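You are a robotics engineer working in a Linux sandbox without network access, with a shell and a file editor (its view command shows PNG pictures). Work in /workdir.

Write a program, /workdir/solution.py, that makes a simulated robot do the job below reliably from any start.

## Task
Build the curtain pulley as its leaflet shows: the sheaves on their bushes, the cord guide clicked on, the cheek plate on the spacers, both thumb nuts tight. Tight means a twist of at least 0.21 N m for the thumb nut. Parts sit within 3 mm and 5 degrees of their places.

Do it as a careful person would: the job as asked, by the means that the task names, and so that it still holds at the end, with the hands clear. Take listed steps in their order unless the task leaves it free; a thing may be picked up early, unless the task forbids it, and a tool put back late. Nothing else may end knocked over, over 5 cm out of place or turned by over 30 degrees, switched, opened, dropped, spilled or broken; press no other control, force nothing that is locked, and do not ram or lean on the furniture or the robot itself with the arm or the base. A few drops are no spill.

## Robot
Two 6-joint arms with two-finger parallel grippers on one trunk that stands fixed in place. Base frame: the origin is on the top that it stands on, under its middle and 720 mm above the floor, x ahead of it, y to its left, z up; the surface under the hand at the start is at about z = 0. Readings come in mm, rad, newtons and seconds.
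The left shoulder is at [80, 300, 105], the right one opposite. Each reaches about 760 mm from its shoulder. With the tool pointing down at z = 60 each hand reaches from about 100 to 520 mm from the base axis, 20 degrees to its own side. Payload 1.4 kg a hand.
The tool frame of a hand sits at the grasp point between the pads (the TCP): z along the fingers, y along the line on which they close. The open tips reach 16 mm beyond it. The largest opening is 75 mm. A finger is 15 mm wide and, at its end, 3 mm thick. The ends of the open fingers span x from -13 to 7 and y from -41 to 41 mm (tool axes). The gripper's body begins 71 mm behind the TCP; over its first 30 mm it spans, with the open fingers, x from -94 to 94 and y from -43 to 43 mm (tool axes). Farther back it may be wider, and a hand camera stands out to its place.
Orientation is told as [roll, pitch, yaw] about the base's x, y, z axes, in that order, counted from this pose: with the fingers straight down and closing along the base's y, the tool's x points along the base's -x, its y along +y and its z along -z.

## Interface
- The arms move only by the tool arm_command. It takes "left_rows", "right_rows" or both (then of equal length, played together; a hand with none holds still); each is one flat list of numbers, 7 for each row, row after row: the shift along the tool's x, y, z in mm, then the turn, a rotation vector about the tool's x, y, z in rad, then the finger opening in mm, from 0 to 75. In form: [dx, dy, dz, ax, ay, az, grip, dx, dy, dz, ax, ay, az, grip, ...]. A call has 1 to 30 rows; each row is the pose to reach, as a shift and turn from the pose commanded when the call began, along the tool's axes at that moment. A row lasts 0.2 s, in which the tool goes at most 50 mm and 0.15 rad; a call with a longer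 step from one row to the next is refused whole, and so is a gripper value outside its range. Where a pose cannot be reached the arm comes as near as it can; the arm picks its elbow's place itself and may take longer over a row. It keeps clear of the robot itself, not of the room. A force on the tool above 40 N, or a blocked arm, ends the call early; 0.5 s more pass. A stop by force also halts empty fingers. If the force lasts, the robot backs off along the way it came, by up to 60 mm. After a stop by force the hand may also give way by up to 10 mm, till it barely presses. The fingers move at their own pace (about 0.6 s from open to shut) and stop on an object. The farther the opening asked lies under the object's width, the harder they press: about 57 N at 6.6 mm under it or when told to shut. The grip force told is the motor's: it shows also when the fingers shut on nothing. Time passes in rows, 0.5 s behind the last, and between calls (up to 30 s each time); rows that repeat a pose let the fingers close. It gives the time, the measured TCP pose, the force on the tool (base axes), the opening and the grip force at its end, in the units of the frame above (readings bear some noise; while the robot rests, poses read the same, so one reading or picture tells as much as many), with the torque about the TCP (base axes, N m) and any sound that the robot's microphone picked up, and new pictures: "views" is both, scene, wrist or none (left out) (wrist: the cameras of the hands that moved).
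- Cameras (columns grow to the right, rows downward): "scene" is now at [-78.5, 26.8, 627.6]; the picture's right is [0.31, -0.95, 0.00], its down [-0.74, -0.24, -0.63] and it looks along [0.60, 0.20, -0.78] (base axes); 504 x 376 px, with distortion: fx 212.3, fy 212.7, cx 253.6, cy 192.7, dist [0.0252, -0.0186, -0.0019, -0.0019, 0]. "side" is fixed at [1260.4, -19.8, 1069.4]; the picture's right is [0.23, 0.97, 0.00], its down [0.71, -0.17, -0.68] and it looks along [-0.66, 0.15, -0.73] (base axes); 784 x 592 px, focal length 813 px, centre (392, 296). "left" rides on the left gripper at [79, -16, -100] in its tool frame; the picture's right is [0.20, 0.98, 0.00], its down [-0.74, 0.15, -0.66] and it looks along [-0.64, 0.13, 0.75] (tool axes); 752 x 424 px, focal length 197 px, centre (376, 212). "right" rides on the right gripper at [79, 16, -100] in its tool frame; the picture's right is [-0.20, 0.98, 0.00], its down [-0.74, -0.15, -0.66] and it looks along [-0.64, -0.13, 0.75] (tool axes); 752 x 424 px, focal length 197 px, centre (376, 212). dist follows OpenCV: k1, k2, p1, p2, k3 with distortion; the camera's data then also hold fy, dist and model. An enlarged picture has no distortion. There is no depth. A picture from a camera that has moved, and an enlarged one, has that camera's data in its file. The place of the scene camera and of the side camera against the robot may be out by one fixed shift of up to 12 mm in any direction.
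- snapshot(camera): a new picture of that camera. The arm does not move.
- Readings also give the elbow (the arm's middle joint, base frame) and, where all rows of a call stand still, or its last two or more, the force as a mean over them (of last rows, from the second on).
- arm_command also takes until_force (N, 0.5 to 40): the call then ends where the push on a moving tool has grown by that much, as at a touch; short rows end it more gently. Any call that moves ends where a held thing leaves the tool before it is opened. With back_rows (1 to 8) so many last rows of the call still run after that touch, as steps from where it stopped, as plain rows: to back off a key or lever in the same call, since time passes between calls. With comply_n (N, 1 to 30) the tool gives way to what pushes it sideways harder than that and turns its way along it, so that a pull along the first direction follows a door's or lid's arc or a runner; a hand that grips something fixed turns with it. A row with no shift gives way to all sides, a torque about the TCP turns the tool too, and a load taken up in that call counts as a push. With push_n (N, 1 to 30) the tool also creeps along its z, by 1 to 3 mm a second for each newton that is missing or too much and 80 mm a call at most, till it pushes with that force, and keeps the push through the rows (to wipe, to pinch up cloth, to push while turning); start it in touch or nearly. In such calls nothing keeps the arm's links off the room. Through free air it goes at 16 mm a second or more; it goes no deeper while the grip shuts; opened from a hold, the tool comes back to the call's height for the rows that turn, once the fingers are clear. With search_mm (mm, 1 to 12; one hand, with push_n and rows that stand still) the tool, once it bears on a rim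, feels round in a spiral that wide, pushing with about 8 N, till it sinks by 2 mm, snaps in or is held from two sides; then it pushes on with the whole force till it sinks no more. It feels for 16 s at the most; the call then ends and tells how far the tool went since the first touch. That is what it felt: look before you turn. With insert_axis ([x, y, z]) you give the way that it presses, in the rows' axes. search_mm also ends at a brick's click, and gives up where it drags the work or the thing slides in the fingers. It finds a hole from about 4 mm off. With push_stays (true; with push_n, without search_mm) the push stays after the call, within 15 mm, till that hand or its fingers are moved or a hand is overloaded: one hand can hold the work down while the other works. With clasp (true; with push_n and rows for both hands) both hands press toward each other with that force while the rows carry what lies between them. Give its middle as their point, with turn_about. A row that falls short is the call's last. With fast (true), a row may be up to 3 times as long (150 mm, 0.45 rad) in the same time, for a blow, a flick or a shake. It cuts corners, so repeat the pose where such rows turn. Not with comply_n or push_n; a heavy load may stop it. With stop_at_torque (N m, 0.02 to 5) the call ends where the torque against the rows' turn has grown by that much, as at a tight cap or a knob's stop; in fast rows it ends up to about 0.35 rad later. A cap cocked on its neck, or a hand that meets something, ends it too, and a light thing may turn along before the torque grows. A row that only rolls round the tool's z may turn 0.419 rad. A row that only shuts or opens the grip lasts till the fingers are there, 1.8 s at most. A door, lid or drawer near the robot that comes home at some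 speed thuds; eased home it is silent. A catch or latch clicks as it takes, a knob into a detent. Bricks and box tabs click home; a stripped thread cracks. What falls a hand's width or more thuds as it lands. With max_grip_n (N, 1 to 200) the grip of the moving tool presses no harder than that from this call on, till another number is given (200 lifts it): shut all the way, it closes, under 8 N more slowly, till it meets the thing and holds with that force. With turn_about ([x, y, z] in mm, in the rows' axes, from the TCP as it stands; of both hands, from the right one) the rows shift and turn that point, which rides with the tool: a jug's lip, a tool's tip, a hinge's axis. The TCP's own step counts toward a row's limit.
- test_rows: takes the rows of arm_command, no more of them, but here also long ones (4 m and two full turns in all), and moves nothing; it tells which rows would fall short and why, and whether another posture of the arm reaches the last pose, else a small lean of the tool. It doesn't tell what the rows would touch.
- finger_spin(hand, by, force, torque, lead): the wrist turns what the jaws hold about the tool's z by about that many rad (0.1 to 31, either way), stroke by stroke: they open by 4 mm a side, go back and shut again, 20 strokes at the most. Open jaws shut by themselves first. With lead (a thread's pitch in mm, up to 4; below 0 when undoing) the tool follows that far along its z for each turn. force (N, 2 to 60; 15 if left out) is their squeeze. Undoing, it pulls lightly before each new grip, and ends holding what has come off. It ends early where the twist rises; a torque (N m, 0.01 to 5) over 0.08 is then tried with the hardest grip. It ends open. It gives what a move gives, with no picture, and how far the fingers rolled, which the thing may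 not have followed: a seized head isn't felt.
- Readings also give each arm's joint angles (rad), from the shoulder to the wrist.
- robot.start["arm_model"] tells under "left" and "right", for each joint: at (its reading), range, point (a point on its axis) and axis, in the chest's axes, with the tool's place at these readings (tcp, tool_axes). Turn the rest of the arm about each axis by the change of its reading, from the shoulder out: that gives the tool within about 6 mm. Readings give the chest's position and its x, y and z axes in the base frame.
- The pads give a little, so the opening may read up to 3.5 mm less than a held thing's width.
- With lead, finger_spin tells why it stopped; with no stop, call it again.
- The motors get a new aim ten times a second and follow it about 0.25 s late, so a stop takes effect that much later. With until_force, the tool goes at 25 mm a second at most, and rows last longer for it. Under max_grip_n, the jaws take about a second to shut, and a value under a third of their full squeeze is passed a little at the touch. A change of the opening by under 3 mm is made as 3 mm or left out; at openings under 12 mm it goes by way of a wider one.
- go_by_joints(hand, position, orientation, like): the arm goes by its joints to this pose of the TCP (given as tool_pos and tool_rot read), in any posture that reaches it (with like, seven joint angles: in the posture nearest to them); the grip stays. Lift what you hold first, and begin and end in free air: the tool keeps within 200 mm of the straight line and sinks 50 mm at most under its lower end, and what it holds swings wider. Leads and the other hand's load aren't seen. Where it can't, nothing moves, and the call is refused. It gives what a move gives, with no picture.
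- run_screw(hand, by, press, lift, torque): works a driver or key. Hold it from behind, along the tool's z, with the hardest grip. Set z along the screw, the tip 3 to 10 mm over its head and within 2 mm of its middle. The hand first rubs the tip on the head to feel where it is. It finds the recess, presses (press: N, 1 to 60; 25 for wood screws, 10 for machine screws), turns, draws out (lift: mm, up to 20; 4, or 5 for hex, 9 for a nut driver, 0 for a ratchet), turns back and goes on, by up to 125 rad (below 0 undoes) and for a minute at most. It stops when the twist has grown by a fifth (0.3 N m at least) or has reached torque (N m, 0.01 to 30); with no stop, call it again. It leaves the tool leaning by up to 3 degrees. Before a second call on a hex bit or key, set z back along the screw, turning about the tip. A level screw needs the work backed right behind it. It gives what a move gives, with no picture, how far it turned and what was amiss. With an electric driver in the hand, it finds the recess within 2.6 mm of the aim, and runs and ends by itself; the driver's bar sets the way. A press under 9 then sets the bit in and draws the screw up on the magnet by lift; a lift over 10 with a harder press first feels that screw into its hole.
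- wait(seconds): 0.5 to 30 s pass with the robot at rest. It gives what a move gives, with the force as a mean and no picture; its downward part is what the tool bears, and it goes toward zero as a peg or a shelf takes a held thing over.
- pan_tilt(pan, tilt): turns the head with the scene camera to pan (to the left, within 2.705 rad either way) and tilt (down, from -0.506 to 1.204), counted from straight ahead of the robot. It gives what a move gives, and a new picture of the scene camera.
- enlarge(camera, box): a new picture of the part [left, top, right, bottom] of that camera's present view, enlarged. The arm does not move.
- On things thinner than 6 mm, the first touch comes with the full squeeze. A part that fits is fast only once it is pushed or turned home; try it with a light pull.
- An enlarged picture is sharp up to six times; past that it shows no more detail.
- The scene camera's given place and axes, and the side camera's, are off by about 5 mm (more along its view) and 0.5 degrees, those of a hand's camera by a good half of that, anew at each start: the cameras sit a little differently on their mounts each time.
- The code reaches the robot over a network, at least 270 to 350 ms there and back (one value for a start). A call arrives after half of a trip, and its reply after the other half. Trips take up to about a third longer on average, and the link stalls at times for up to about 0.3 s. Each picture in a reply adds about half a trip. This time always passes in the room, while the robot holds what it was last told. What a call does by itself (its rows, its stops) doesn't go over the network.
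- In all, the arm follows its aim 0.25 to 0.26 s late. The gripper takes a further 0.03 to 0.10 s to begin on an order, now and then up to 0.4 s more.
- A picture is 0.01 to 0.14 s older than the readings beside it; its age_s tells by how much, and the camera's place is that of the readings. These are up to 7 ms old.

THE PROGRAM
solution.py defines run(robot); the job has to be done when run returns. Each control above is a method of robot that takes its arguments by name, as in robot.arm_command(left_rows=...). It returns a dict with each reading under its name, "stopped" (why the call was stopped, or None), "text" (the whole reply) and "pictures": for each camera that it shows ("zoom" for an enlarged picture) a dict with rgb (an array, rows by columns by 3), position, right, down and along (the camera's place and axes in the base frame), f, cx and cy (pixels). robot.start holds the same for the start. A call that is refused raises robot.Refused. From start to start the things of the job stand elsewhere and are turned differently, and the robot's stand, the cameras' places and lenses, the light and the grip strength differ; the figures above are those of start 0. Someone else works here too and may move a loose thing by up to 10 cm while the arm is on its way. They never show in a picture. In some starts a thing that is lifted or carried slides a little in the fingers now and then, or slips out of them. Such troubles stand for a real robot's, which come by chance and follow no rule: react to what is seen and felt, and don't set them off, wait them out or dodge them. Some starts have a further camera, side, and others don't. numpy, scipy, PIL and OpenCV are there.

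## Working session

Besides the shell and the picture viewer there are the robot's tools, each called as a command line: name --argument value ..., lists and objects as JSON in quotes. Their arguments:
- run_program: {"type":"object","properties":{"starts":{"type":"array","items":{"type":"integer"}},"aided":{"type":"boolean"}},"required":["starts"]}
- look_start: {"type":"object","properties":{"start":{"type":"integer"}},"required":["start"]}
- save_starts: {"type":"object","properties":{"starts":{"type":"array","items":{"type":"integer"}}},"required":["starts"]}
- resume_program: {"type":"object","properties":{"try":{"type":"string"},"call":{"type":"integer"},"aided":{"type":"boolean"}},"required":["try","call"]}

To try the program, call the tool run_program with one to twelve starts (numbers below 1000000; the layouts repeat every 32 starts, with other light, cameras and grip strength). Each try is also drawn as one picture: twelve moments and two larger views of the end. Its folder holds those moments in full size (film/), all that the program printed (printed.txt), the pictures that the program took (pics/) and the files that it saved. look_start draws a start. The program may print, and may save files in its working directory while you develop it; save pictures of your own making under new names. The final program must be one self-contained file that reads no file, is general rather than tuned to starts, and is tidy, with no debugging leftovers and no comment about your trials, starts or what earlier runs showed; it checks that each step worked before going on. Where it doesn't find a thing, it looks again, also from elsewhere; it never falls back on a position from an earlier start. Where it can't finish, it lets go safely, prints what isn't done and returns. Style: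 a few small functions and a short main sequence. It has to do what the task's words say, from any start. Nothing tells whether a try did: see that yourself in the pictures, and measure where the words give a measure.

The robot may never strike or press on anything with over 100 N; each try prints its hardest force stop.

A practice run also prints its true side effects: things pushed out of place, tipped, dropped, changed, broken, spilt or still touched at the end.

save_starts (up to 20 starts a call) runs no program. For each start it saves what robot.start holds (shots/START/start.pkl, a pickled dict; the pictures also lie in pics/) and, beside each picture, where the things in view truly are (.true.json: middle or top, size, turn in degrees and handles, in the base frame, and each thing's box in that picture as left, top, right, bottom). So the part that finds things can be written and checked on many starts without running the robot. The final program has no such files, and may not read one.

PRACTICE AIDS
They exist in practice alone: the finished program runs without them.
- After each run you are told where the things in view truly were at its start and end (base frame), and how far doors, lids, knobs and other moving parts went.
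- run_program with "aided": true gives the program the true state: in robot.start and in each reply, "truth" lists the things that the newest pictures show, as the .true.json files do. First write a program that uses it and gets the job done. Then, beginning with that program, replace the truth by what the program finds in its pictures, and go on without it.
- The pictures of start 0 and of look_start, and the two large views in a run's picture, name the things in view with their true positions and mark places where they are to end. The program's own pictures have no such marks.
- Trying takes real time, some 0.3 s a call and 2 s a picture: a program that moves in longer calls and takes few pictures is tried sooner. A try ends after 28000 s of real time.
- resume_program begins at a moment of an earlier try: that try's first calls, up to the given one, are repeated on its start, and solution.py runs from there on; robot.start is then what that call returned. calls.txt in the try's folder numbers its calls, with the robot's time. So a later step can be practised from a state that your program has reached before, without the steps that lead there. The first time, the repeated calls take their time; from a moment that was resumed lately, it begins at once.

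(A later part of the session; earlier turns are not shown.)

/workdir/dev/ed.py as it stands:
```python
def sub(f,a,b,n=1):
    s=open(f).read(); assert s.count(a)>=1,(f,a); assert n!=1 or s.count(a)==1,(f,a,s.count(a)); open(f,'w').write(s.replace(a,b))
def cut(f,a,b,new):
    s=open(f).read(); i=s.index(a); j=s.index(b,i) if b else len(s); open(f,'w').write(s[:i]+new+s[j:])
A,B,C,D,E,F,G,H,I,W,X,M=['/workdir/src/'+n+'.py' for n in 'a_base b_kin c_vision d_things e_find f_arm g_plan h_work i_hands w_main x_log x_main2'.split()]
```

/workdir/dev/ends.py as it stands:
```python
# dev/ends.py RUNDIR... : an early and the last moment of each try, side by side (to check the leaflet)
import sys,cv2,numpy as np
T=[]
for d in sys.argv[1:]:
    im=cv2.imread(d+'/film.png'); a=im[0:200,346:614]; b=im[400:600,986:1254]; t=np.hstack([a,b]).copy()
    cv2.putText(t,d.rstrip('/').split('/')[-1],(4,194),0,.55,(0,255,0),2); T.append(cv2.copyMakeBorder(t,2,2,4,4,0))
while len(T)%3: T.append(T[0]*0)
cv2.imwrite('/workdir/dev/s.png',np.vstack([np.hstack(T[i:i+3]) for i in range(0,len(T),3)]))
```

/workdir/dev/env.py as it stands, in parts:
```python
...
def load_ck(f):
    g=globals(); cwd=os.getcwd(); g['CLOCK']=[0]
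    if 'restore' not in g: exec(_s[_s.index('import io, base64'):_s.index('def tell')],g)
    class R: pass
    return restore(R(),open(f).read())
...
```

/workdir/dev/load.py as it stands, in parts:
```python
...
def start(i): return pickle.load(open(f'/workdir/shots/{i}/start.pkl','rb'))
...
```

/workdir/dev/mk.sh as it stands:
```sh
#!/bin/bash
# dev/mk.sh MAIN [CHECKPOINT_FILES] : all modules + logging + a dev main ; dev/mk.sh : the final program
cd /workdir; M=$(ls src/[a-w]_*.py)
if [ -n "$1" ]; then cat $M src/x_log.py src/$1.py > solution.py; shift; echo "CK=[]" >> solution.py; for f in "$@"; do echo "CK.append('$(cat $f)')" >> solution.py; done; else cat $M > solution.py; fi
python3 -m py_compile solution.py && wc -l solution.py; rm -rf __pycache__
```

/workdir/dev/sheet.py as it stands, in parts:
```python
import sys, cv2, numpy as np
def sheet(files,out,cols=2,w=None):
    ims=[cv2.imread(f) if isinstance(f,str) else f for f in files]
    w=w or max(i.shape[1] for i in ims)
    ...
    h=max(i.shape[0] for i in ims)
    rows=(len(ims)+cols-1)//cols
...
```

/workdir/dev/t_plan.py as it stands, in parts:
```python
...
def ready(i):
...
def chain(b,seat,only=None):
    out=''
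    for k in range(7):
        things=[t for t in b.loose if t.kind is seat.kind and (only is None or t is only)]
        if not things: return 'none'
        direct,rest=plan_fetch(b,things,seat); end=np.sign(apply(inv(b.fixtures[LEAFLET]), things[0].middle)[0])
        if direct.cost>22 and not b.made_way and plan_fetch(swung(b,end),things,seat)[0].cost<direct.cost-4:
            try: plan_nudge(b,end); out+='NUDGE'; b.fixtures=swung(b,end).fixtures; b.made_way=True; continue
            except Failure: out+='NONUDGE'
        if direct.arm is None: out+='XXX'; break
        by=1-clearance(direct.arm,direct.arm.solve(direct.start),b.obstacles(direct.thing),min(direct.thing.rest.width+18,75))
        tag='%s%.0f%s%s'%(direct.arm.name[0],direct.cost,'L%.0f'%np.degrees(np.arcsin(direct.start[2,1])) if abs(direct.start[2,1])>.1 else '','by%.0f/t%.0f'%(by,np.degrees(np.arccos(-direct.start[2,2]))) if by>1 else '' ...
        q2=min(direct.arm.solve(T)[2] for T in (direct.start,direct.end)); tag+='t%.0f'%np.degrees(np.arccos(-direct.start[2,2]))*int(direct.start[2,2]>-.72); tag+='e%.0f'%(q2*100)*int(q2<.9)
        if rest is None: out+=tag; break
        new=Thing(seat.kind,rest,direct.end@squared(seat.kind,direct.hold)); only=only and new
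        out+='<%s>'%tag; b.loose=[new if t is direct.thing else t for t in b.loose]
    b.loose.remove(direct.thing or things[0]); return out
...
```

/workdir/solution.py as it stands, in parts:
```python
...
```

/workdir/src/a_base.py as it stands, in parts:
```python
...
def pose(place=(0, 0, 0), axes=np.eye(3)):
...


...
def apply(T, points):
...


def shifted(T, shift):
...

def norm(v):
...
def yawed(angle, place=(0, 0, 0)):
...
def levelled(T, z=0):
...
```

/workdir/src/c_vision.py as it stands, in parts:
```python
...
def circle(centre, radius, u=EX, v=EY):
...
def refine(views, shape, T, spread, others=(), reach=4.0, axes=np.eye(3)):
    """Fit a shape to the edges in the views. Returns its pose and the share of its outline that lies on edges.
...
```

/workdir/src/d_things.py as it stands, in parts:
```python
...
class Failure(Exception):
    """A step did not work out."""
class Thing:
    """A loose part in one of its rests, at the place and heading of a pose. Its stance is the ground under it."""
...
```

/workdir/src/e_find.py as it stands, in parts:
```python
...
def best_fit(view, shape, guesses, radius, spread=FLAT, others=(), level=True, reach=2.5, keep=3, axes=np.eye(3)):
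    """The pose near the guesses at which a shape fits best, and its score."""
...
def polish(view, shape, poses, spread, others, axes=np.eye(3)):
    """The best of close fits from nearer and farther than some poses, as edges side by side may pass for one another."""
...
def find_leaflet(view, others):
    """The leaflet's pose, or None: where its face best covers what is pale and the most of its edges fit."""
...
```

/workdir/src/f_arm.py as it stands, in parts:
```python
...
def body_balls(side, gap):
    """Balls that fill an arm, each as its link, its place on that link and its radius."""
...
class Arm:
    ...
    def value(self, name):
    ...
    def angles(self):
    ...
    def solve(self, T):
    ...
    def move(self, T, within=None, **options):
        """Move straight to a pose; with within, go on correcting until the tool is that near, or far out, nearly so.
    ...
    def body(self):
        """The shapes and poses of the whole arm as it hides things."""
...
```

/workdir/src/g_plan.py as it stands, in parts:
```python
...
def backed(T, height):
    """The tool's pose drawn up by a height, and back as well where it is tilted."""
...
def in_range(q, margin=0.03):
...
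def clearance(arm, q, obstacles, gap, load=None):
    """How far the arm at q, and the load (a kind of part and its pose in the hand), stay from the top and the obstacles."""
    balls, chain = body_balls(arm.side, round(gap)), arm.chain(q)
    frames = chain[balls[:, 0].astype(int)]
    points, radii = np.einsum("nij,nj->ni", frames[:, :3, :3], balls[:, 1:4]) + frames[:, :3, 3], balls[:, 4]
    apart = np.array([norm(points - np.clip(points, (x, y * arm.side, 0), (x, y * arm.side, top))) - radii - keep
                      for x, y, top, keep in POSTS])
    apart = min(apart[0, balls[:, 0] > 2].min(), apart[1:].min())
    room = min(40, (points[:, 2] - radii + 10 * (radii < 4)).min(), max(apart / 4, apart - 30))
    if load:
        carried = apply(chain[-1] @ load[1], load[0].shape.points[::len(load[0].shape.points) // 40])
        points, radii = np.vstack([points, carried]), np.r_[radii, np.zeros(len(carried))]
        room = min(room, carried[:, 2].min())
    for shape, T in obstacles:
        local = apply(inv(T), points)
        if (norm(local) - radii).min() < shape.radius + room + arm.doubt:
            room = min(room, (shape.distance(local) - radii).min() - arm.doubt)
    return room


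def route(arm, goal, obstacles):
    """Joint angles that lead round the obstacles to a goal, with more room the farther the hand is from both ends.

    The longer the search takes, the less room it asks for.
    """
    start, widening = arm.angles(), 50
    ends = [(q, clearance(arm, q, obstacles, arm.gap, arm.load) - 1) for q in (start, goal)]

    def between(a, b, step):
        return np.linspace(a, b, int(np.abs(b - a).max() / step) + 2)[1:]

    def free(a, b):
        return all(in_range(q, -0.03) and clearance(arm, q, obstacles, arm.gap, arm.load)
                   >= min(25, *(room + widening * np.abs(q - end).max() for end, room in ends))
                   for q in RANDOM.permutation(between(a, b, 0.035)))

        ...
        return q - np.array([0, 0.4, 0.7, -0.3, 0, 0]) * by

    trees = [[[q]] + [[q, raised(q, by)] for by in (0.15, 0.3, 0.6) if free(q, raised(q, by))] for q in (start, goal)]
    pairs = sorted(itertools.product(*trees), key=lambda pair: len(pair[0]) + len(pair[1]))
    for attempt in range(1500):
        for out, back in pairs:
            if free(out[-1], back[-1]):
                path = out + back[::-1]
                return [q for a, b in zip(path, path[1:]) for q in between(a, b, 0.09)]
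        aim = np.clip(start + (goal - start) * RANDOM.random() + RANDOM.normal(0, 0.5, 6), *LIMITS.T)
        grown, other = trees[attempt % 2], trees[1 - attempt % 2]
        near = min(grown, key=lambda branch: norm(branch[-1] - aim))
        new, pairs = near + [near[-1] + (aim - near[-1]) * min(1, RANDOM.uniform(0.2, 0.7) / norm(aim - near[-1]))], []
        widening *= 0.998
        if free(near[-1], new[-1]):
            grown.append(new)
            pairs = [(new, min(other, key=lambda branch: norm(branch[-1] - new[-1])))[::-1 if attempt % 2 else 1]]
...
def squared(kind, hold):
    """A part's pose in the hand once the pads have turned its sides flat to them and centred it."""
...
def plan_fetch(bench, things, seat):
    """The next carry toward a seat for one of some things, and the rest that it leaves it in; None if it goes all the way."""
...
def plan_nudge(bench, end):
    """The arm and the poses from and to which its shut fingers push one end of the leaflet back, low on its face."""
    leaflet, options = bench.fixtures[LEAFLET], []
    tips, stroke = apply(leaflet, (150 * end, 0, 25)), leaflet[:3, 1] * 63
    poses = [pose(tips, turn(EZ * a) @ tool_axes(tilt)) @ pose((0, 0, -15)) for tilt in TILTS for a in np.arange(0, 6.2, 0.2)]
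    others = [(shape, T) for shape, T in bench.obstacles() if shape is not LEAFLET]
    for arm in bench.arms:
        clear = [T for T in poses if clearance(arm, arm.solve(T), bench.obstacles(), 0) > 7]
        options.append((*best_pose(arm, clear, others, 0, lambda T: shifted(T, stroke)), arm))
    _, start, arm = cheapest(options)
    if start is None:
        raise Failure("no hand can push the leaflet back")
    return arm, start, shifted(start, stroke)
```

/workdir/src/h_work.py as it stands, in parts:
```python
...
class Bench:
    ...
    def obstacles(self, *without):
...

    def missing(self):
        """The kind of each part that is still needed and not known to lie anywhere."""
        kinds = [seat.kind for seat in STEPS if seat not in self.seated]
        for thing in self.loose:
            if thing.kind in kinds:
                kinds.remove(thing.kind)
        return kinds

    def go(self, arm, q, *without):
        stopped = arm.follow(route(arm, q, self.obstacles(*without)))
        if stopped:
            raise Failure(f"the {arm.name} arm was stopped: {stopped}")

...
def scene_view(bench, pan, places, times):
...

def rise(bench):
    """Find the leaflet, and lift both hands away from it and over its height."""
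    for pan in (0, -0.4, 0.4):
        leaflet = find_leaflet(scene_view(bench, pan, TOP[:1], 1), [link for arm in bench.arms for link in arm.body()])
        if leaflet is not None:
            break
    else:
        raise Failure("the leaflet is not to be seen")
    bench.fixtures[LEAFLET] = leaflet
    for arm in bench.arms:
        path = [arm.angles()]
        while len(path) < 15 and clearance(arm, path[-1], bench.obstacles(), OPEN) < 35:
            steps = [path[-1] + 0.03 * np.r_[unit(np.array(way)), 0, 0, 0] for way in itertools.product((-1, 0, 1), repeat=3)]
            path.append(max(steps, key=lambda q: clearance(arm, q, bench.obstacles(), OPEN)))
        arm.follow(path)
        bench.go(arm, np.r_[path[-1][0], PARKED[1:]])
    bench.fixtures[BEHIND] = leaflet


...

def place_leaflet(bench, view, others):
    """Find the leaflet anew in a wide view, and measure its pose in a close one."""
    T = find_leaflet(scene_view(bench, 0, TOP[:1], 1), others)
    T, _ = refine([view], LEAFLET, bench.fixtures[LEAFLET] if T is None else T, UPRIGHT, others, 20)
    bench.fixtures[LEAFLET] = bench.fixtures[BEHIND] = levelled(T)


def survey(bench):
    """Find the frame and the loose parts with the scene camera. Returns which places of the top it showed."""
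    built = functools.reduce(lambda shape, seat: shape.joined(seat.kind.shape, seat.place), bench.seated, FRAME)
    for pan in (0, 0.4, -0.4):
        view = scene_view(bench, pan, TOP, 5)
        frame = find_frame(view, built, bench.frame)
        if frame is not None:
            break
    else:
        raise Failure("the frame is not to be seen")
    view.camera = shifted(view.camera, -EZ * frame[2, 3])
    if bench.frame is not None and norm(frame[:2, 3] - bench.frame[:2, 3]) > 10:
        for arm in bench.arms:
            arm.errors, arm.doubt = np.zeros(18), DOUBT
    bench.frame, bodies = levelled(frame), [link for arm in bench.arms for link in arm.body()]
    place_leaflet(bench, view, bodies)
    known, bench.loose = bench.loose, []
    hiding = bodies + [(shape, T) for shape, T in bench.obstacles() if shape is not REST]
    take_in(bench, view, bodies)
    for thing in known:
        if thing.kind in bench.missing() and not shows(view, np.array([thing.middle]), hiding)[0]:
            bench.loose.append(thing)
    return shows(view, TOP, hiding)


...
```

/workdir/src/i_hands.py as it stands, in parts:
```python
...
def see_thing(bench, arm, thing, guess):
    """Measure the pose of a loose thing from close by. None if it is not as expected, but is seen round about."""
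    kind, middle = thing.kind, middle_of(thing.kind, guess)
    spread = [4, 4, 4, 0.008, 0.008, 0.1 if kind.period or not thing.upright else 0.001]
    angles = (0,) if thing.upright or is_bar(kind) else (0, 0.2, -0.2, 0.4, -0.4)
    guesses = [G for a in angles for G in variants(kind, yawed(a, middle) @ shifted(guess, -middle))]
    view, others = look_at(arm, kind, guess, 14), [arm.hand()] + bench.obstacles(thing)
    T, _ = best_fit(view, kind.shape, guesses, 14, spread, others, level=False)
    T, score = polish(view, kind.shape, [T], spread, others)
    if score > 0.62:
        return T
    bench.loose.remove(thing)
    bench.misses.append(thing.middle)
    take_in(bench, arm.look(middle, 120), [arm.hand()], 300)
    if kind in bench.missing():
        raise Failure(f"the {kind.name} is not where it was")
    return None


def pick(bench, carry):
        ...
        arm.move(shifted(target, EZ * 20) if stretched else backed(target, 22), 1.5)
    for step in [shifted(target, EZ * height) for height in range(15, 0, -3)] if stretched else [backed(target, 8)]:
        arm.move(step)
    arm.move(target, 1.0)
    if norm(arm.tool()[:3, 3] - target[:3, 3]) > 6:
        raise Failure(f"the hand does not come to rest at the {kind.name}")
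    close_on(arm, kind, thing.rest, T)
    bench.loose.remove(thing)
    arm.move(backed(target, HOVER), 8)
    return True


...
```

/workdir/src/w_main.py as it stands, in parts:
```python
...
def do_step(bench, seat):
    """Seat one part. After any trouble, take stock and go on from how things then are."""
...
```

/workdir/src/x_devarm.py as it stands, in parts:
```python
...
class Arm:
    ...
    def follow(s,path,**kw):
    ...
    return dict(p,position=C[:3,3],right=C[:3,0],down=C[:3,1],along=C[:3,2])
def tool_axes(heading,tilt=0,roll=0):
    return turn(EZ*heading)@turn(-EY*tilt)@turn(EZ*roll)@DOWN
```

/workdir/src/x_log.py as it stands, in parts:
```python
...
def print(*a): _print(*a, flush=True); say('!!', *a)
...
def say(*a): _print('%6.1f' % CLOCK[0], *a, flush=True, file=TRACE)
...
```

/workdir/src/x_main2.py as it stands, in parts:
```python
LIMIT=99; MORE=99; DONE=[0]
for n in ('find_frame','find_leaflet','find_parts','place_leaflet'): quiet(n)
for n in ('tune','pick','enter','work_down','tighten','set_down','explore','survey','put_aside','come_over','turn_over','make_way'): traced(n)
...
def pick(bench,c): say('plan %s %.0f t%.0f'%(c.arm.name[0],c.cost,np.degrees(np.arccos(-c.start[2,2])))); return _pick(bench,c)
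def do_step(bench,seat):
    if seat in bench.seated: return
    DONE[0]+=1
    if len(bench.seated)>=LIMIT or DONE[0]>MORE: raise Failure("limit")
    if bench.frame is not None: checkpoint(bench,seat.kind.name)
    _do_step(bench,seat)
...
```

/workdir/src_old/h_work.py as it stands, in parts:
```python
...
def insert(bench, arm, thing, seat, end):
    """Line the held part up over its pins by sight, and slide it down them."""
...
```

View /workdir/dev/s.png

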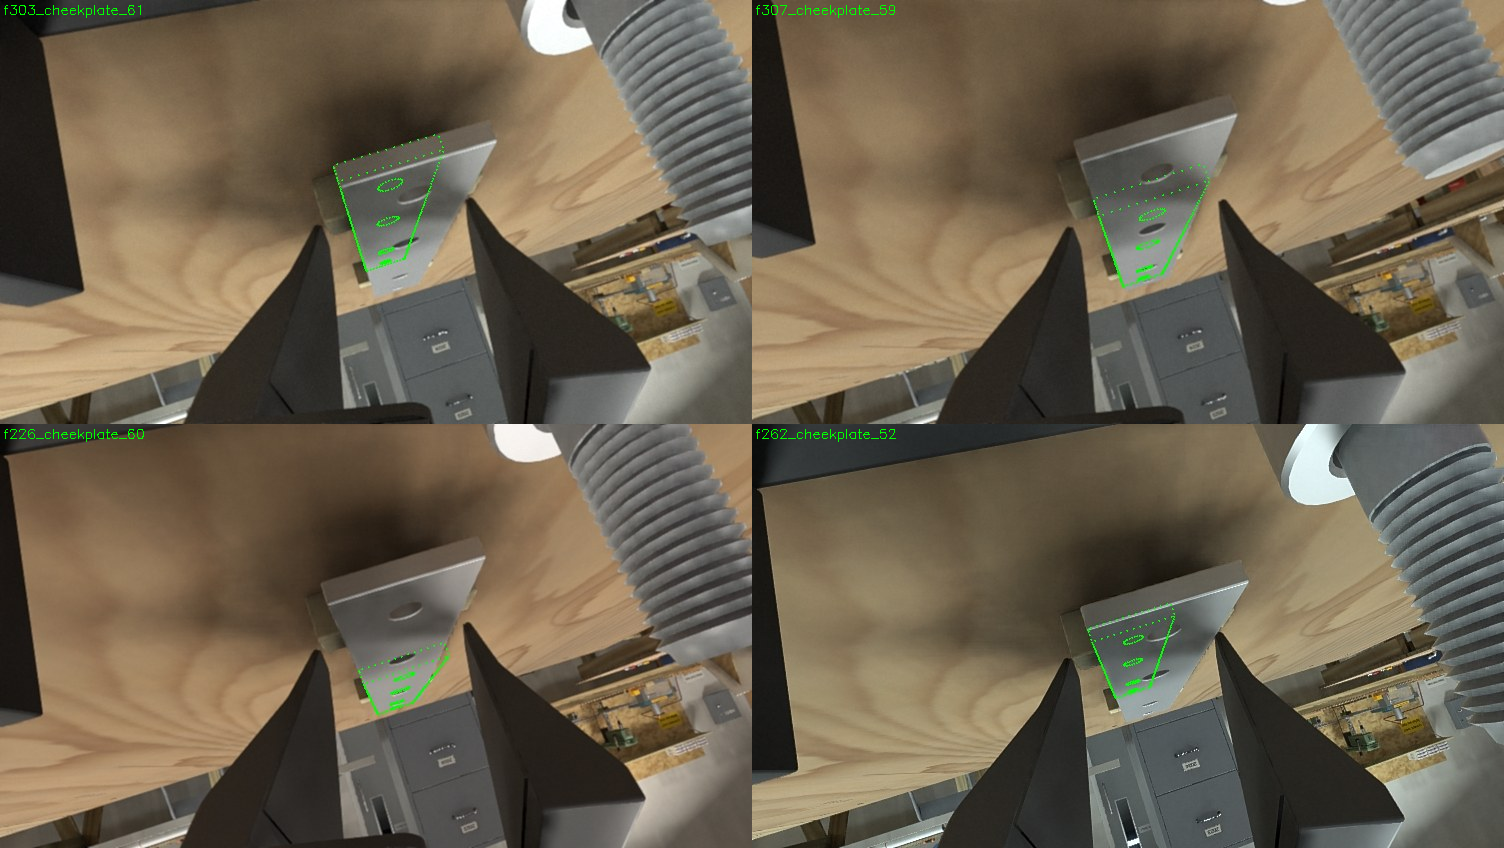

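```bash
cd /workdir; awk '/CHECKPOINT 151/,0' runs/066_start191/trace.txt | grep -v "^.*found" | cut -c1-170 | head -40; grep found runs/066_start191/trace.txt | tail -1 | cut -c1-420; dev/ts.sh runs/066_start191 | cut -c1-200; python3 - <<'E'
import sys; sys.path.insert(0,'/workdir/dev')
from env import *
b=load_ck('/workdir/runs/066_start191/ck_151_bush.txt'); print('bush in leaflet frame',apply(inv(b.fixtures[LEAFLET]),(385,-189,15)))
E
grep -c thud runs/0[56]*/trace.txt | grep -v ':0'
```

```text
 298.0 CHECKPOINT 151 bush
 298.0 plan r 3 t10
 298.0 pick  
 322.7    fit bush [70] 0.86 [-0.   -0.    0.03 -0.04 -0.02  0.  ]
 325.8    move [  34.6 -110.7   45.7] off [ 0.2  0.2 -0.3] [-0.1  0.1  0.3] F [-0.2  1.3  1.9] gap 36.0
 326.8    move [  32.2 -110.8   31.7] off [-0.1 -0.3 -0.2] [-0.4  0.2 -0.1] F [ 0.3 -0.8  0. ] gap 36.0
 330.9    move [  30.8 -110.8   23.7] off [0.6 1.5 1.6] [ 0.3 -0.2 -0.2] F [ 1.5  0.8 -0.6] gap 36.0
 332.3    grip 16.7 53.7
 333.5    move [  36.8 -110.6   58.7] off [-0.6 -0.5 -1.8] [-0.6  0.1  0.2] F [-1.3 -1.1 -2.1] gap 16.7
 333.5   pick -> True cpu 1
 341.6    STOPPED stopped in row 1 (right hand): the held thing left the tool; the comma
 341.6    TEXT heard: thud
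 341.6 !! Trouble: the right arm was stopped: stopped in row 1 (right hand): the held thing left the tool; the commanded pose is now the measured one.
 342.9    grip 0.0 41.6
 348.7 survey 
 363.8   survey ->  cpu 24
 363.8 come_over  ('bush', (41.0, 0, 8.0)) 10
 396.9    fit frame [72] 0.95 [-0.18  0.11  1.26  0.23  0.25  0.12]
 396.9    fit bush [73] 0.14 [-1.29 -0.15 -1.79 -0.06 -0.03 -0.  ]
 396.9   seated NONE
 396.9 explore  
 436.7 make_way  1.0
 460.4    grip 0.0 38.0
 469.8    move [328.4 -82.1  37.3] off [ 1.   1.8 -1.5] [0.1 0.2 0. ] F [-0.6 -0.6 -0.1] gap 0.0
 473.2    move [ 370.7 -128.8   37.3] off [-2.7 -3.4  7.3] [-0.6 -0.1 -0.2] F [-2.4  3.2  0.3] gap 0.0
 475.2    move [317.  -43.6 107.3] off [ 3.3 -2.3 -9.7] [ 0.3 -0.1 -0.2] F [ 1.3 -0.5 -1.3] gap 0.0
 483.1 survey 
 498.4   survey ->  cpu 23
 498.4   make_way ->  cpu 24
 498.4 plan l 15 t48
 498.4 pick  
 533.6    fit bush [77] 0.23 [ 3.02 -0.67 -1.06  0.01 -0.04  0.  ]
 533.6 !! Trouble: the bush is not where it was.
 537.8    move [ 300.4 -100.2  104.5] off [ 1.7  1.9 -2.8] [-0.1  0.  -0.2] F [ 0.7 -1.1 -1. ] gap 53.4
 546.0 survey 
 561.6   survey ->  cpu 24
 561.6 come_over  ('bush', (41.0, 0, 8.0)) 10
 594.6    fit frame [80] 0.94 [-0.53  0.53  0.71 -0.15  0.17 -0.01]
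 594.6    fit bush [81] 0.12 [-2.48 -0.26 -3.47 -0.02 -0.02  0.  ]
 594.6   seated NONE
1262.8 found [('she', 0, 68, 56, 9), ('nut', 0, 673, 156, 9), ('gui', 1, 163, -148, 9), ('nut', 0, 252, -89, 9), ('pla', 0, 578, 234, 19), ('she', 0, 224, 225, 9), ('spa', 0, 296, 318, 12), ('spa', 0, 439, 258, 12)] frame [295.6  85.7] leaflet [529.92 -83.48] -132.3 MISSING ['bush']
066_start191: <survey> l1 STOP(nd): the held thing left the tool; the comman) !!Trouble: the left arm was stopped: stopped in row 5 (left hand): the held thing left the tool; the commanded p <survey> 
bush in leaflet frame [176.276 109.338  15.   ]
runs/066_start191/trace.txt:1
```

```bash
cd /workdir; grep found runs/066_start191/trace.txt | sed -E "s/\('(she|nut|gui|pla|spa)'[^)]*\),? ?//g" | cut -c1-170 | head -12; python3 dev/sheet.py 3 600 runs/066_start191/f07[14567]* runs/066_start191/f078*
```

```text
  45.9 found [('bus', 0, 124, -34, 12), ('bus', 0, 32, -109, 12), ] frame [295.58  85.71] leaflet [507.12 -61.24] -137.9 MISSING []
 211.8 found [('bus', 0, 219, -56, 12), ('bus', 0, 32, -109, 12), ] frame [295.59  85.71] leaflet [507.12 -61.24] -137.9 MISSING []
 363.8 found [] frame [295.57  85.7 ] leaflet [506.83 -61.3 ] -137.9 MISSING ['bush']
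 415.9 found [] frame [295.57  85.7 ] leaflet [506.83 -61.3 ] -137.9 MISSING ['bush']
 436.7 found [('bus', 2, 344, -140, 12)] frame [295.57  85.7 ] leaflet [506.83 -61.3 ] -137.9 MISSING []
 498.4 found [] frame [295.59  85.7 ] leaflet [529.96 -83.48] -132.3 MISSING ['bush']
 533.6 found [] frame [295.59  85.7 ] leaflet [529.96 -83.48] -132.3 MISSING ['bush']
 561.6 found [] frame [295.6  85.7] leaflet [529.96 -83.48] -132.3 MISSING ['bush']
 604.5 found [] frame [295.6  85.7] leaflet [529.96 -83.48] -132.3 MISSING ['bush']
 621.7 found [] frame [295.6  85.7] leaflet [529.96 -83.48] -132.3 MISSING ['bush']
 634.4 found [] frame [295.6  85.7] leaflet [529.96 -83.48] -132.3 MISSING ['bush']
 648.6 found [] frame [295.6  85.7] leaflet [529.96 -83.48] -132.3 MISSING ['bush']
```

View /workdir/dev/s.png

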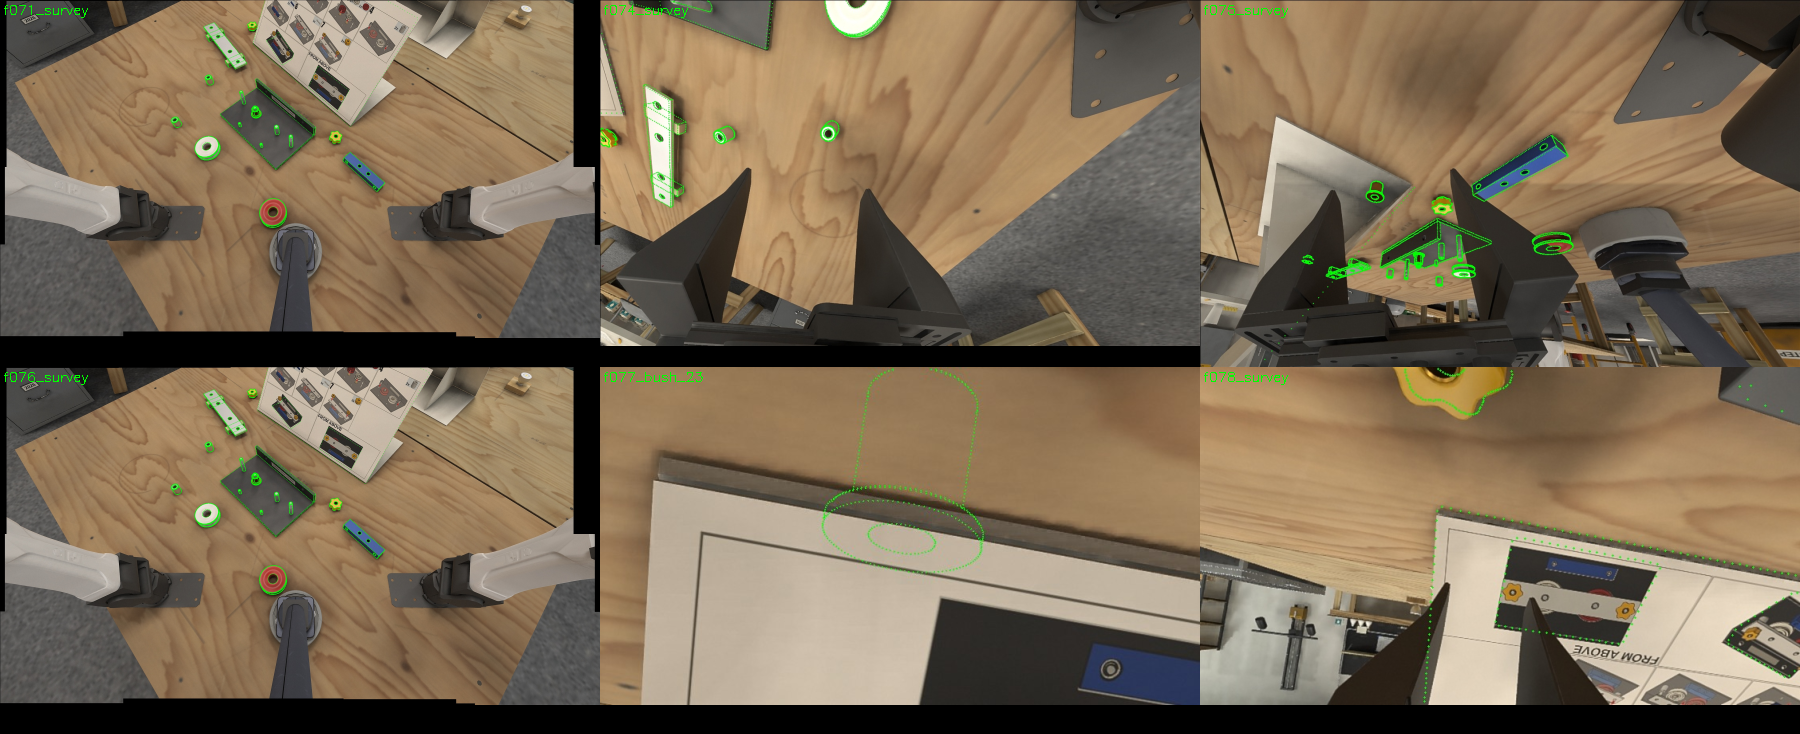

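```bash
cd /workdir/dev; python3 - <<'E'
from ed import *
sub(G,'''    start, widening = arm.angles(), 50
    ends = [(q, clearance(arm, q, obstacles, arm.gap, arm.load) - 1) for q in (start, goal)]
''','''    start, gap, widening = arm.angles(), arm.value("finger_gap"), 50
    ends = [(q, clearance(arm, q, obstacles, gap, arm.load) - 1) for q in (start, goal)]
''')
sub(G,'''clearance(arm, q, obstacles, arm.gap, arm.load)
                   >=''','''clearance(arm, q, obstacles, gap, arm.load)
                   >=''')
sub(G,'between(a, b, 0.09)]','between(a, b, 0.06)]')
sub(G,'body_balls(arm.side, round(gap))','body_balls(arm.side, round(float(gap)))')
sub(G,'''def tool_axes(''','''def way_out(arm, T, obstacles):
    """The shift that lifts the hand from T: up and back, unless another way leaves it and its load more room."""
    def room(way):
        path = [arm.solve(shifted(T, way * s)) for s in (0.25, 0.5, 1)]
        return sum(min(clearance(arm, q, obstacles, arm.value("finger_gap"), arm.load), 12) - 50 * (not in_range(q, 0)) for q in path)

    back = backed(T, HOVER)[:3, 3] - T[:3, 3]
    other = max(circle(EZ * HOVER, 20)[::5], key=room)
    return other if room(other) > room(back) + 6 else back


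def tool_axes(''')
sub(I,'''    arm.move(backed(target, HOVER), 8)
''','''    arm.move(shifted(target, way_out(arm, carry.start, bench.obstacles())), 8, pace=0.5)
''')
sub(I,'''    T, _ = best_fit(view, kind.shape, guesses, 14, spread, others, level=False)
    T, score = polish(view, kind.shape, [T], spread, others)
''','''    found, _ = best_fit(view, kind.shape, guesses, 14, spread, others, level=False, keep=5)
    near, _ = refine([view], kind.shape, guess, spread, others, 2.5)
    T, score = polish(view, kind.shape, [found, near], spread, others)
''')
sub(I,'''        if not things:
''','''        if not things:
            bench.misses.clear()
''')
sub(H,'arm.follow(route(arm, q, self.obstacles(*without)))','arm.follow(route(arm, q, self.obstacles(*without)), pace=0.65)')
cut(H,'def rise(bench):','    for arm in bench.arms:\n        path = [arm.angles()]','''def look_for_leaflet(bench):
    """The leaflet's pose in a wide view of the scene camera."""
    for pan in (0, -0.4, 0.4):
        leaflet = find_leaflet(scene_view(bench, pan, TOP[:1], 1), bench.bodies())
        if leaflet is not None:
            return leaflet
    raise Failure("the leaflet is not to be seen")


def rise(bench):
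    """Find the leaflet, and lift both hands away from it and over its height."""
    bench.fixtures[LEAFLET] = look_for_leaflet(bench)
''')
sub(H,'    bench.fixtures[BEHIND] = leaflet\n','    bench.fixtures[BEHIND] = bench.fixtures[LEAFLET]\n')
cut(H,'def place_leaflet(','def survey(','')
sub(H,'''    bench.frame, bodies = levelled(frame), [link for arm in bench.arms for link in arm.body()]
    place_leaflet(bench, view, bodies)
''','''    bench.frame, bodies = levelled(frame), bench.bodies()
    leaflet, _ = refine([view], LEAFLET, look_for_leaflet(bench), UPRIGHT, bodies, 20)
    bench.fixtures[LEAFLET] = bench.fixtures[BEHIND] = levelled(leaflet)
''')
sub(H,'''    def missing(self):''','''    def bodies(self):
        return [link for arm in self.arms for link in arm.body()]

    def missing(self):''')
sub(M,"'find_parts','place_leaflet')","'find_parts','look_for_leaflet')")
sub(M,"def do_step(bench,seat):","_way_out=way_out\ndef way_out(arm,T,o):\n    w=_way_out(arm,T,o); b=backed(T,HOVER)[:3,3]-T[:3,3]\n    if norm(w-b)>.1: say('  wayout',w.round(0),'instead of',b.round(0))\n    return w\ndef do_step(bench,seat):")
E
cat > t_hook3.py <<'E'
from env import *
for f,Lp in (('265/ck_329',(609.49,-61.79,-138.6)),('201/ck_327',(626.91,-60.46,-138.7)),('233/ck_*',(602.79,-46.46,-138.1))):
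    fs=sorted(glob.glob('/workdir/runs/066_start'+f+'*spacer.txt')); b=load_ck(fs[-1])
    L=yawed(np.radians(Lp[2]),(*Lp[:2],0))@pose((0,-96.5,0)); b.fixtures[LEAFLET]=b.fixtures[BEHIND]=L; b.made_way=True
    tr=[l for l in open(os.path.dirname(fs[-1])+'/trace.txt') if 'found' in l and '%.2f'%Lp[0] in l][0]
    import re; xy=[float(a) for a in re.search(r"'spa', 0, (\d+), (\d+)",tr).groups()]
    th=[t for t in b.loose if t.kind is SPACER]; b.loose=[Thing(SPACER,SPACER.rests[0],pose((*xy,0))) if t is th[0] else t for t in b.loose]; th=[t for t in b.loose if t.kind is SPACER]
    c,rest=plan_fetch(b,th,STEPS[5]); arm=c.arm; print(f,xy,arm.name,'%.0f'%c.cost,'spacer in leaflet',apply(inv(L),th[0].middle))
    arm.load=(SPACER,squared(SPACER,c.hold)); arm.reply[arm.name+'_finger_gap']=16.3; obs=b.obstacles(th[0])
    for w in (backed(c.start,HOVER)[:3,3]-c.start[:3,3],way_out(arm,c.start,obs)):
        print('  ',w,'local',L[:3,:3].T@w,[round(clearance(arm,arm.solve(shifted(c.start,w*s)),[(LEAFLET,L)],16,arm.load),1) for s in (0,.1,.25,.5,.75,1)],'q2 %.2f'%arm.solve(shifted(c.start,w))[2])
    q0=arm.solve(shifted(c.start,w)); arm.angles=lambda:q0
    print('   route',[int(clearance(arm,q,[(LEAFLET,L)],16,arm.load)) for q in route(arm,arm.solve(backed(c.end,HOVER)),obs)])
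E
python3 t_hook3.py
```

```text
265/ck_329 [734.0, 152.0] left 39 spacer in leaflet [-234.778   18.474   12.   ]
   [-29.775  11.737  35.   ] local [ 14.573 -28.495  35.   ] [np.float64(-0.5), np.float64(3.0), np.float64(5.4), np.float64(1.7), np.float64(6.5), np.float64(14.6)] q2 1.14
   [ 7.66  18.492 35.   ] local [-17.974  -8.806  35.   ] [np.float64(-0.5), np.float64(3.0), np.float64(8.3), np.float64(14.9), np.float64(19.4), np.float64(23.9)] q2 0.72
   route [30, 34, 40, 40, 40, 40, 40, 40, 40, 40, 39, 38, 38, 38, 39, 40, 40, 40, 40, 40, 40, 40, 40, 40, 40, 40, 40, 40, 40, 40, 40, 40, 40, 35]
201/ck_327 [763.0, 154.0] left 29 spacer in leaflet [-243.783   25.204   12.   ]
   [-29.775  11.737  35.   ] local [ 14.623 -28.469  35.   ] [np.float64(-0.5), np.float64(3.0), np.float64(8.3), np.float64(10.7), np.float64(7.1), np.float64(11.5)] q2 1.06
   [-29.775  11.737  35.   ] local [ 14.623 -28.469  35.   ] [np.float64(-0.5), np.float64(3.0), np.float64(8.3), np.float64(10.7), np.float64(7.1), np.float64(11.5)] q2 1.06
   route [24, 40, 40, 40, 40, 40, 40, 40, 40, 40, 40, 40, 40, 40, 40, 40, 40, 40, 40, 40, 40, 40, 40, 40, 40, 40, 40, 40, 40, 40, 40, 40, 40, 40, 35]
233/ck_* [729.0, 169.0] left 32 spacer in leaflet [-237.831   20.418   12.   ]
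   [-29.775  11.737  35.   ] local [ 14.324 -28.621  35.   ] [np.float64(-0.5), np.float64(3.0), np.float64(8.1), np.float64(4.8), np.float64(5.5), np.float64(13.0)] q2 1.08
   [14.153 14.153 35.   ] local [-19.986  -1.082  35.   ] [np.float64(-0.5), np.float64(3.0), np.float64(8.3), np.float64(14.9), np.float64(19.9), np.float64(24.9)] q2 0.32
   route [27, 29, 28, 34, 40, 40, 40, 40, 40, 40, 40, 40, 40, 40, 40, 40, 40, 40, 40, 40, 40, 40, 40, 40, 40, 40, 40, 40, 40, 40, 40, 40, 40, 40, 40, 40, 40, 40, 40, 40, 40, 40, 40, 40, 40, 40, 40, 40, 40, 40, 40, 40, 40, 40, 40, 40, 40, 35]
```

```bash
cd /workdir/dev; python3 - <<'E'
from ed import *
cut(G,'    def room(way):','def tool_axes(','''    def room(way):
        path = [arm.solve(shifted(T, way * s)) for s in (0.25, 0.5, 0.75, 1)]
        return sum(min(clearance(arm, q, obstacles, gap, arm.load), 25) - 10 * max(STRETCHED - q[2], 0) - 50 * (not in_range(q, 0))
                   for q in path)

    back, gap = backed(T, HOVER)[:3, 3] - T[:3, 3], arm.value("finger_gap")
    other = max(circle(EZ * HOVER, 20)[::5], key=room)
    return other if room(other) > room(back) + 12 else back


''')
E
sed -i 's/\[round(clearance(arm,arm.solve(shifted(c.start,w\*s)),\[(LEAFLET,L)\],16,arm.load),1)/[int(clearance(arm,arm.solve(shifted(c.start,w*s)),[(LEAFLET,L)],16,arm.load))/' t_hook3.py; python3 t_hook3.py | grep -v route; cat t_plan.py
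```

```text
265/ck_329 [734.0, 152.0] left 39 spacer in leaflet [-234.778   18.474   12.   ]
   [-29.775  11.737  35.   ] local [ 14.573 -28.495  35.   ] [0, 3, 5, 1, 6, 14] q2 1.14
   [ 7.66  18.492 35.   ] local [-17.974  -8.806  35.   ] [0, 3, 8, 14, 19, 23] q2 0.72
201/ck_327 [763.0, 154.0] left 29 spacer in leaflet [-243.783   25.204   12.   ]
   [-29.775  11.737  35.   ] local [ 14.623 -28.469  35.   ] [0, 3, 8, 10, 7, 11] q2 1.06
   [ 7.66  18.492 35.   ] local [-17.959  -8.837  35.   ] [0, 3, 8, 17, 24, 28] q2 0.52
233/ck_* [729.0, 169.0] left 32 spacer in leaflet [-237.831   20.418   12.   ]
   [-29.775  11.737  35.   ] local [ 14.324 -28.621  35.   ] [0, 3, 8, 4, 5, 13] q2 1.08
   [ 7.66  18.492 35.   ] local [-18.051  -8.648  35.   ] [0, 3, 8, 16, 22, 27] q2 0.58
from env import *
import time
def ready(i):
    b=bench_of(i)
    if b.frame is None: b=load_ck(sorted(glob.glob('/workdir/runs/033_start58/ck_*'))[0]); b.seated=[]
    b.fixtures[BEHIND]=b.fixtures[LEAFLET]
    for a in b.arms: a.doubt=0
    return b
def chain(b,seat,only=None):
    out=''
    for k in range(7):
        things=[t for t in b.loose if t.kind is seat.kind and (only is None or t is only)]
        if not things: return 'none'
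        direct,rest=plan_fetch(b,things,seat); end=np.sign(apply(inv(b.fixtures[LEAFLET]), things[0].middle)[0])
        if direct.cost>22 and not b.made_way and plan_fetch(swung(b,end),things,seat)[0].cost<direct.cost-4:
            try: plan_nudge(b,end); out+='NUDGE'; b.fixtures=swung(b,end).fixtures; b.made_way=True; continue
            except Failure: out+='NONUDGE'
        if direct.arm is None: out+='XXX'; break
        by=1-clearance(direct.arm,direct.arm.solve(direct.start),b.obstacles(direct.thing),min(direct.thing.rest.width+18,75))
        tag='%s%.0f%s%s'%(direct.arm.name[0],direct.cost,'L%.0f'%np.degrees(np.arcsin(direct.start[2,1])) if abs(direct.start[2,1])>.1 else '','by%.0f/t%.0f'%(by,np.degrees(np.arccos(-direct.start[2,2]))) if by>1 else '')
        q2=min(direct.arm.solve(T)[2] for T in (direct.start,direct.end)); tag+='t%.0f'%np.degrees(np.arccos(-direct.start[2,2]))*int(direct.start[2,2]>-.72); tag+='e%.0f'%(q2*100)*int(q2<.9)
        if rest is None: out+=tag; break
        new=Thing(seat.kind,rest,direct.end@squared(seat.kind,direct.hold)); only=only and new
        out+='<%s>'%tag; b.loose=[new if t is direct.thing else t for t in b.loose]
    b.loose.remove(direct.thing or things[0]); return out
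if __name__=='__main__':
  for i in map(int,sys.argv[1:]):
    b=ready(i); t0=time.time(); out=[]
    for seat in STEPS:
        out.append(chain(b,seat))
        if seat.kind is NUT:
            a,h,an=plan_strokes(b,seat); out.append('[%s%d/%.0f]'%(a.name[0],len(an),np.degrees(np.arccos(-h[2,2]))))
        b.seated.append(seat)
    print(i,' '.join(out),'t%.0f'%(time.time()-t0),flush=True)
```

```bash
cd /workdir/dev; cat > t_wo.py <<'E'
from t_plan import *
for i in map(int,sys.argv[1:]):
    b=ready(i); out=[]
    for seat in STEPS:
        things=[t for t in b.loose if t.kind is seat.kind]
        if things:
            c,rest=plan_fetch(b,things,seat)
            if c.arm:
                arm=c.arm; arm.load=(seat.kind,squared(seat.kind,c.hold)); arm.reply=dict(arm.reply); arm.reply[arm.name+'_finger_gap']=c.thing.rest.width-1.5
                obs=b.obstacles(c.thing); w=way_out(arm,c.start,obs); d=backed(c.start,HOVER)[:3,3]-c.start[:3,3]
                f=lambda w:[int(clearance(arm,arm.solve(shifted(c.start,w*s)),obs,c.thing.rest.width,arm.load)) for s in (.25,.5,.75,1)]
                if norm(w-d)>.1: out.append('%s %s>%s %s>%s'%(seat.kind.name[-6:],d[:2].round(),w[:2].round(),f(d),f(w)))
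                arm.load=None
            b.loose.remove(c.thing or things[0])
        b.seated.append(seat)
    print(i,out,flush=True)
E
(timeout 550 python3 t_wo.py 0 1 2 3 4 5 6 7 8 10 11 12 > /tmp/a.txt &  timeout 550 python3 t_wo.py 13 14 15 16 17 18 19 20 21 22 25 31 > /tmp/b.txt; wait); cat /tmp/a.txt /tmp/b.txt
```

```text
0 []
1 []
2 ['mb nut [-1.  6.]>[ 8. 18.] [8, 13, 14, 15]>[8, 17, 26, 30]']
3 []
4 ['sheave [-6.  0.]>[ 8. 18.] [9, 9, 9, 11]>[9, 18, 25, 31]', 'spacer [-11.  -4.]>[  8. -18.] [8, 9, 9, 9]>[8, 17, 25, 31]']
5 []
6 ['bush [0. 0.]>[-20.   0.] [9, 15, 17, 18]>[9, 18, 22, 26]']
7 [' guide [0. 0.]>[18. -8.] [7, 7, 7, 7]>[8, 9, 13, 18]']
8 ['sheave [-6. -1.]>[ 14. -14.] [9, 12, 13, 14]>[9, 18, 26, 35]']
10 ['mb nut [-6. -0.]>[18.  8.] [8, 10, 10, 12]>[8, 17, 26, 34]']
11 ['spacer [-2.  6.]>[ 14. -14.] [8, 13, 14, 17]>[8, 17, 26, 32]', ' guide [  6. -10.]>[20.  0.] [8, 7, 7, 8]>[8, 10, 12, 15]']
12 []
13 ['bush [5. 3.]>[ 14. -14.] [7, 7, 7, 7]>[8, 9, 13, 18]', 'sheave [0. 0.]>[20.  0.] [9, 13, 13, 13]>[9, 18, 22, 21]', ' guide [0. 0.]>[18. -8.] [4, 5, 5, 6]>[5, 7, 9, 13]']
14 ['spacer [-5.  3.]>[18. -8.] [8, 9, 9, 10]>[8, 17, 26, 29]', ' guide [6. 1.]>[20.  0.] [8, 12, 17, 23]>[8, 17, 26, 34]', 'mb nut [0. 0.]>[-8. 18.] [8, 12, 15, 18]>[8, 17, 26, 30]']
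15 [' guide [ 5. -3.]>[ 14. -14.] [8, 9, 15, 20]>[8, 15, 24, 32]']
16 ['bush [-6. -2.]>[-14.  14.] [9, 17, 18, 19]>[9, 18, 26, 26]']
17 ['bush [-4.  4.]>[-18.   8.] [9, 17, 18, 18]>[9, 17, 24, 26]', ' plate [-10.  -7.]>[ 0. 20.] [8, 17, 16, 15]>[8, 17, 26, 30]']
18 ['bush [0. 0.]>[ -0. -20.] [9, 9, 9, 13]>[9, 17, 24, 29]', 'spacer [-5. -3.]>[ 14. -14.] [6, 6, 6, 6]>[8, 9, 14, 19]', ' guide [0. 0.]>[18.  8.] [8, 10, 13, 17]>[8, 17, 25, 33]', 'mb nut [-5.  3.]>[18.  8.] [8, 17, 17, 18]>[8, 17, 26, 35]', 'mb nut [ -5. -16.]>[  8. -18.] [8, 12, 12, 12]>[8, 17, 22, 25]']
19 ['sheave [-6. -2.]>[-8. 18.] [9, 15, 15, 16]>[9, 18, 25, 30]', 'spacer [-6. -2.]>[20.  0.] [8, 15, 15, 15]>[8, 17, 26, 34]']
20 []
21 [' guide [0. 0.]>[18. -8.] [7, 8, 8, 9]>[8, 11, 19, 25]', 'mb nut [-8. -9.]>[ -0. -20.] [7, 7, 8, 8]>[8, 9, 12, 15]']
22 ['sheave [0. 0.]>[ -0. -20.] [9, 12, 15, 18]>[9, 18, 26, 30]']
25 ['spacer [ -6. -15.]>[18. -8.] [7, 7, 7, 7]>[8, 9, 13, 18]', ' plate [ 3. -5.]>[-20.   0.] [8, 17, 20, 18]>[8, 17, 24, 25]']
31 ['bush [0. 0.]>[ 14. -14.] [7, 7, 7, 7]>[9, 13, 19, 23]', 'sheave [0. 0.]>[18.  8.] [9, 15, 18, 21]>[9, 18, 26, 31]', ' guide [0. 0.]>[-8. 18.] [8, 14, 17, 21]>[8, 17, 26, 34]']
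```

```bash
cd /workdir; rm -rf src_070; cp -r src src_070; dev/mk.sh x_main2
```

```text
1799 solution.py
```

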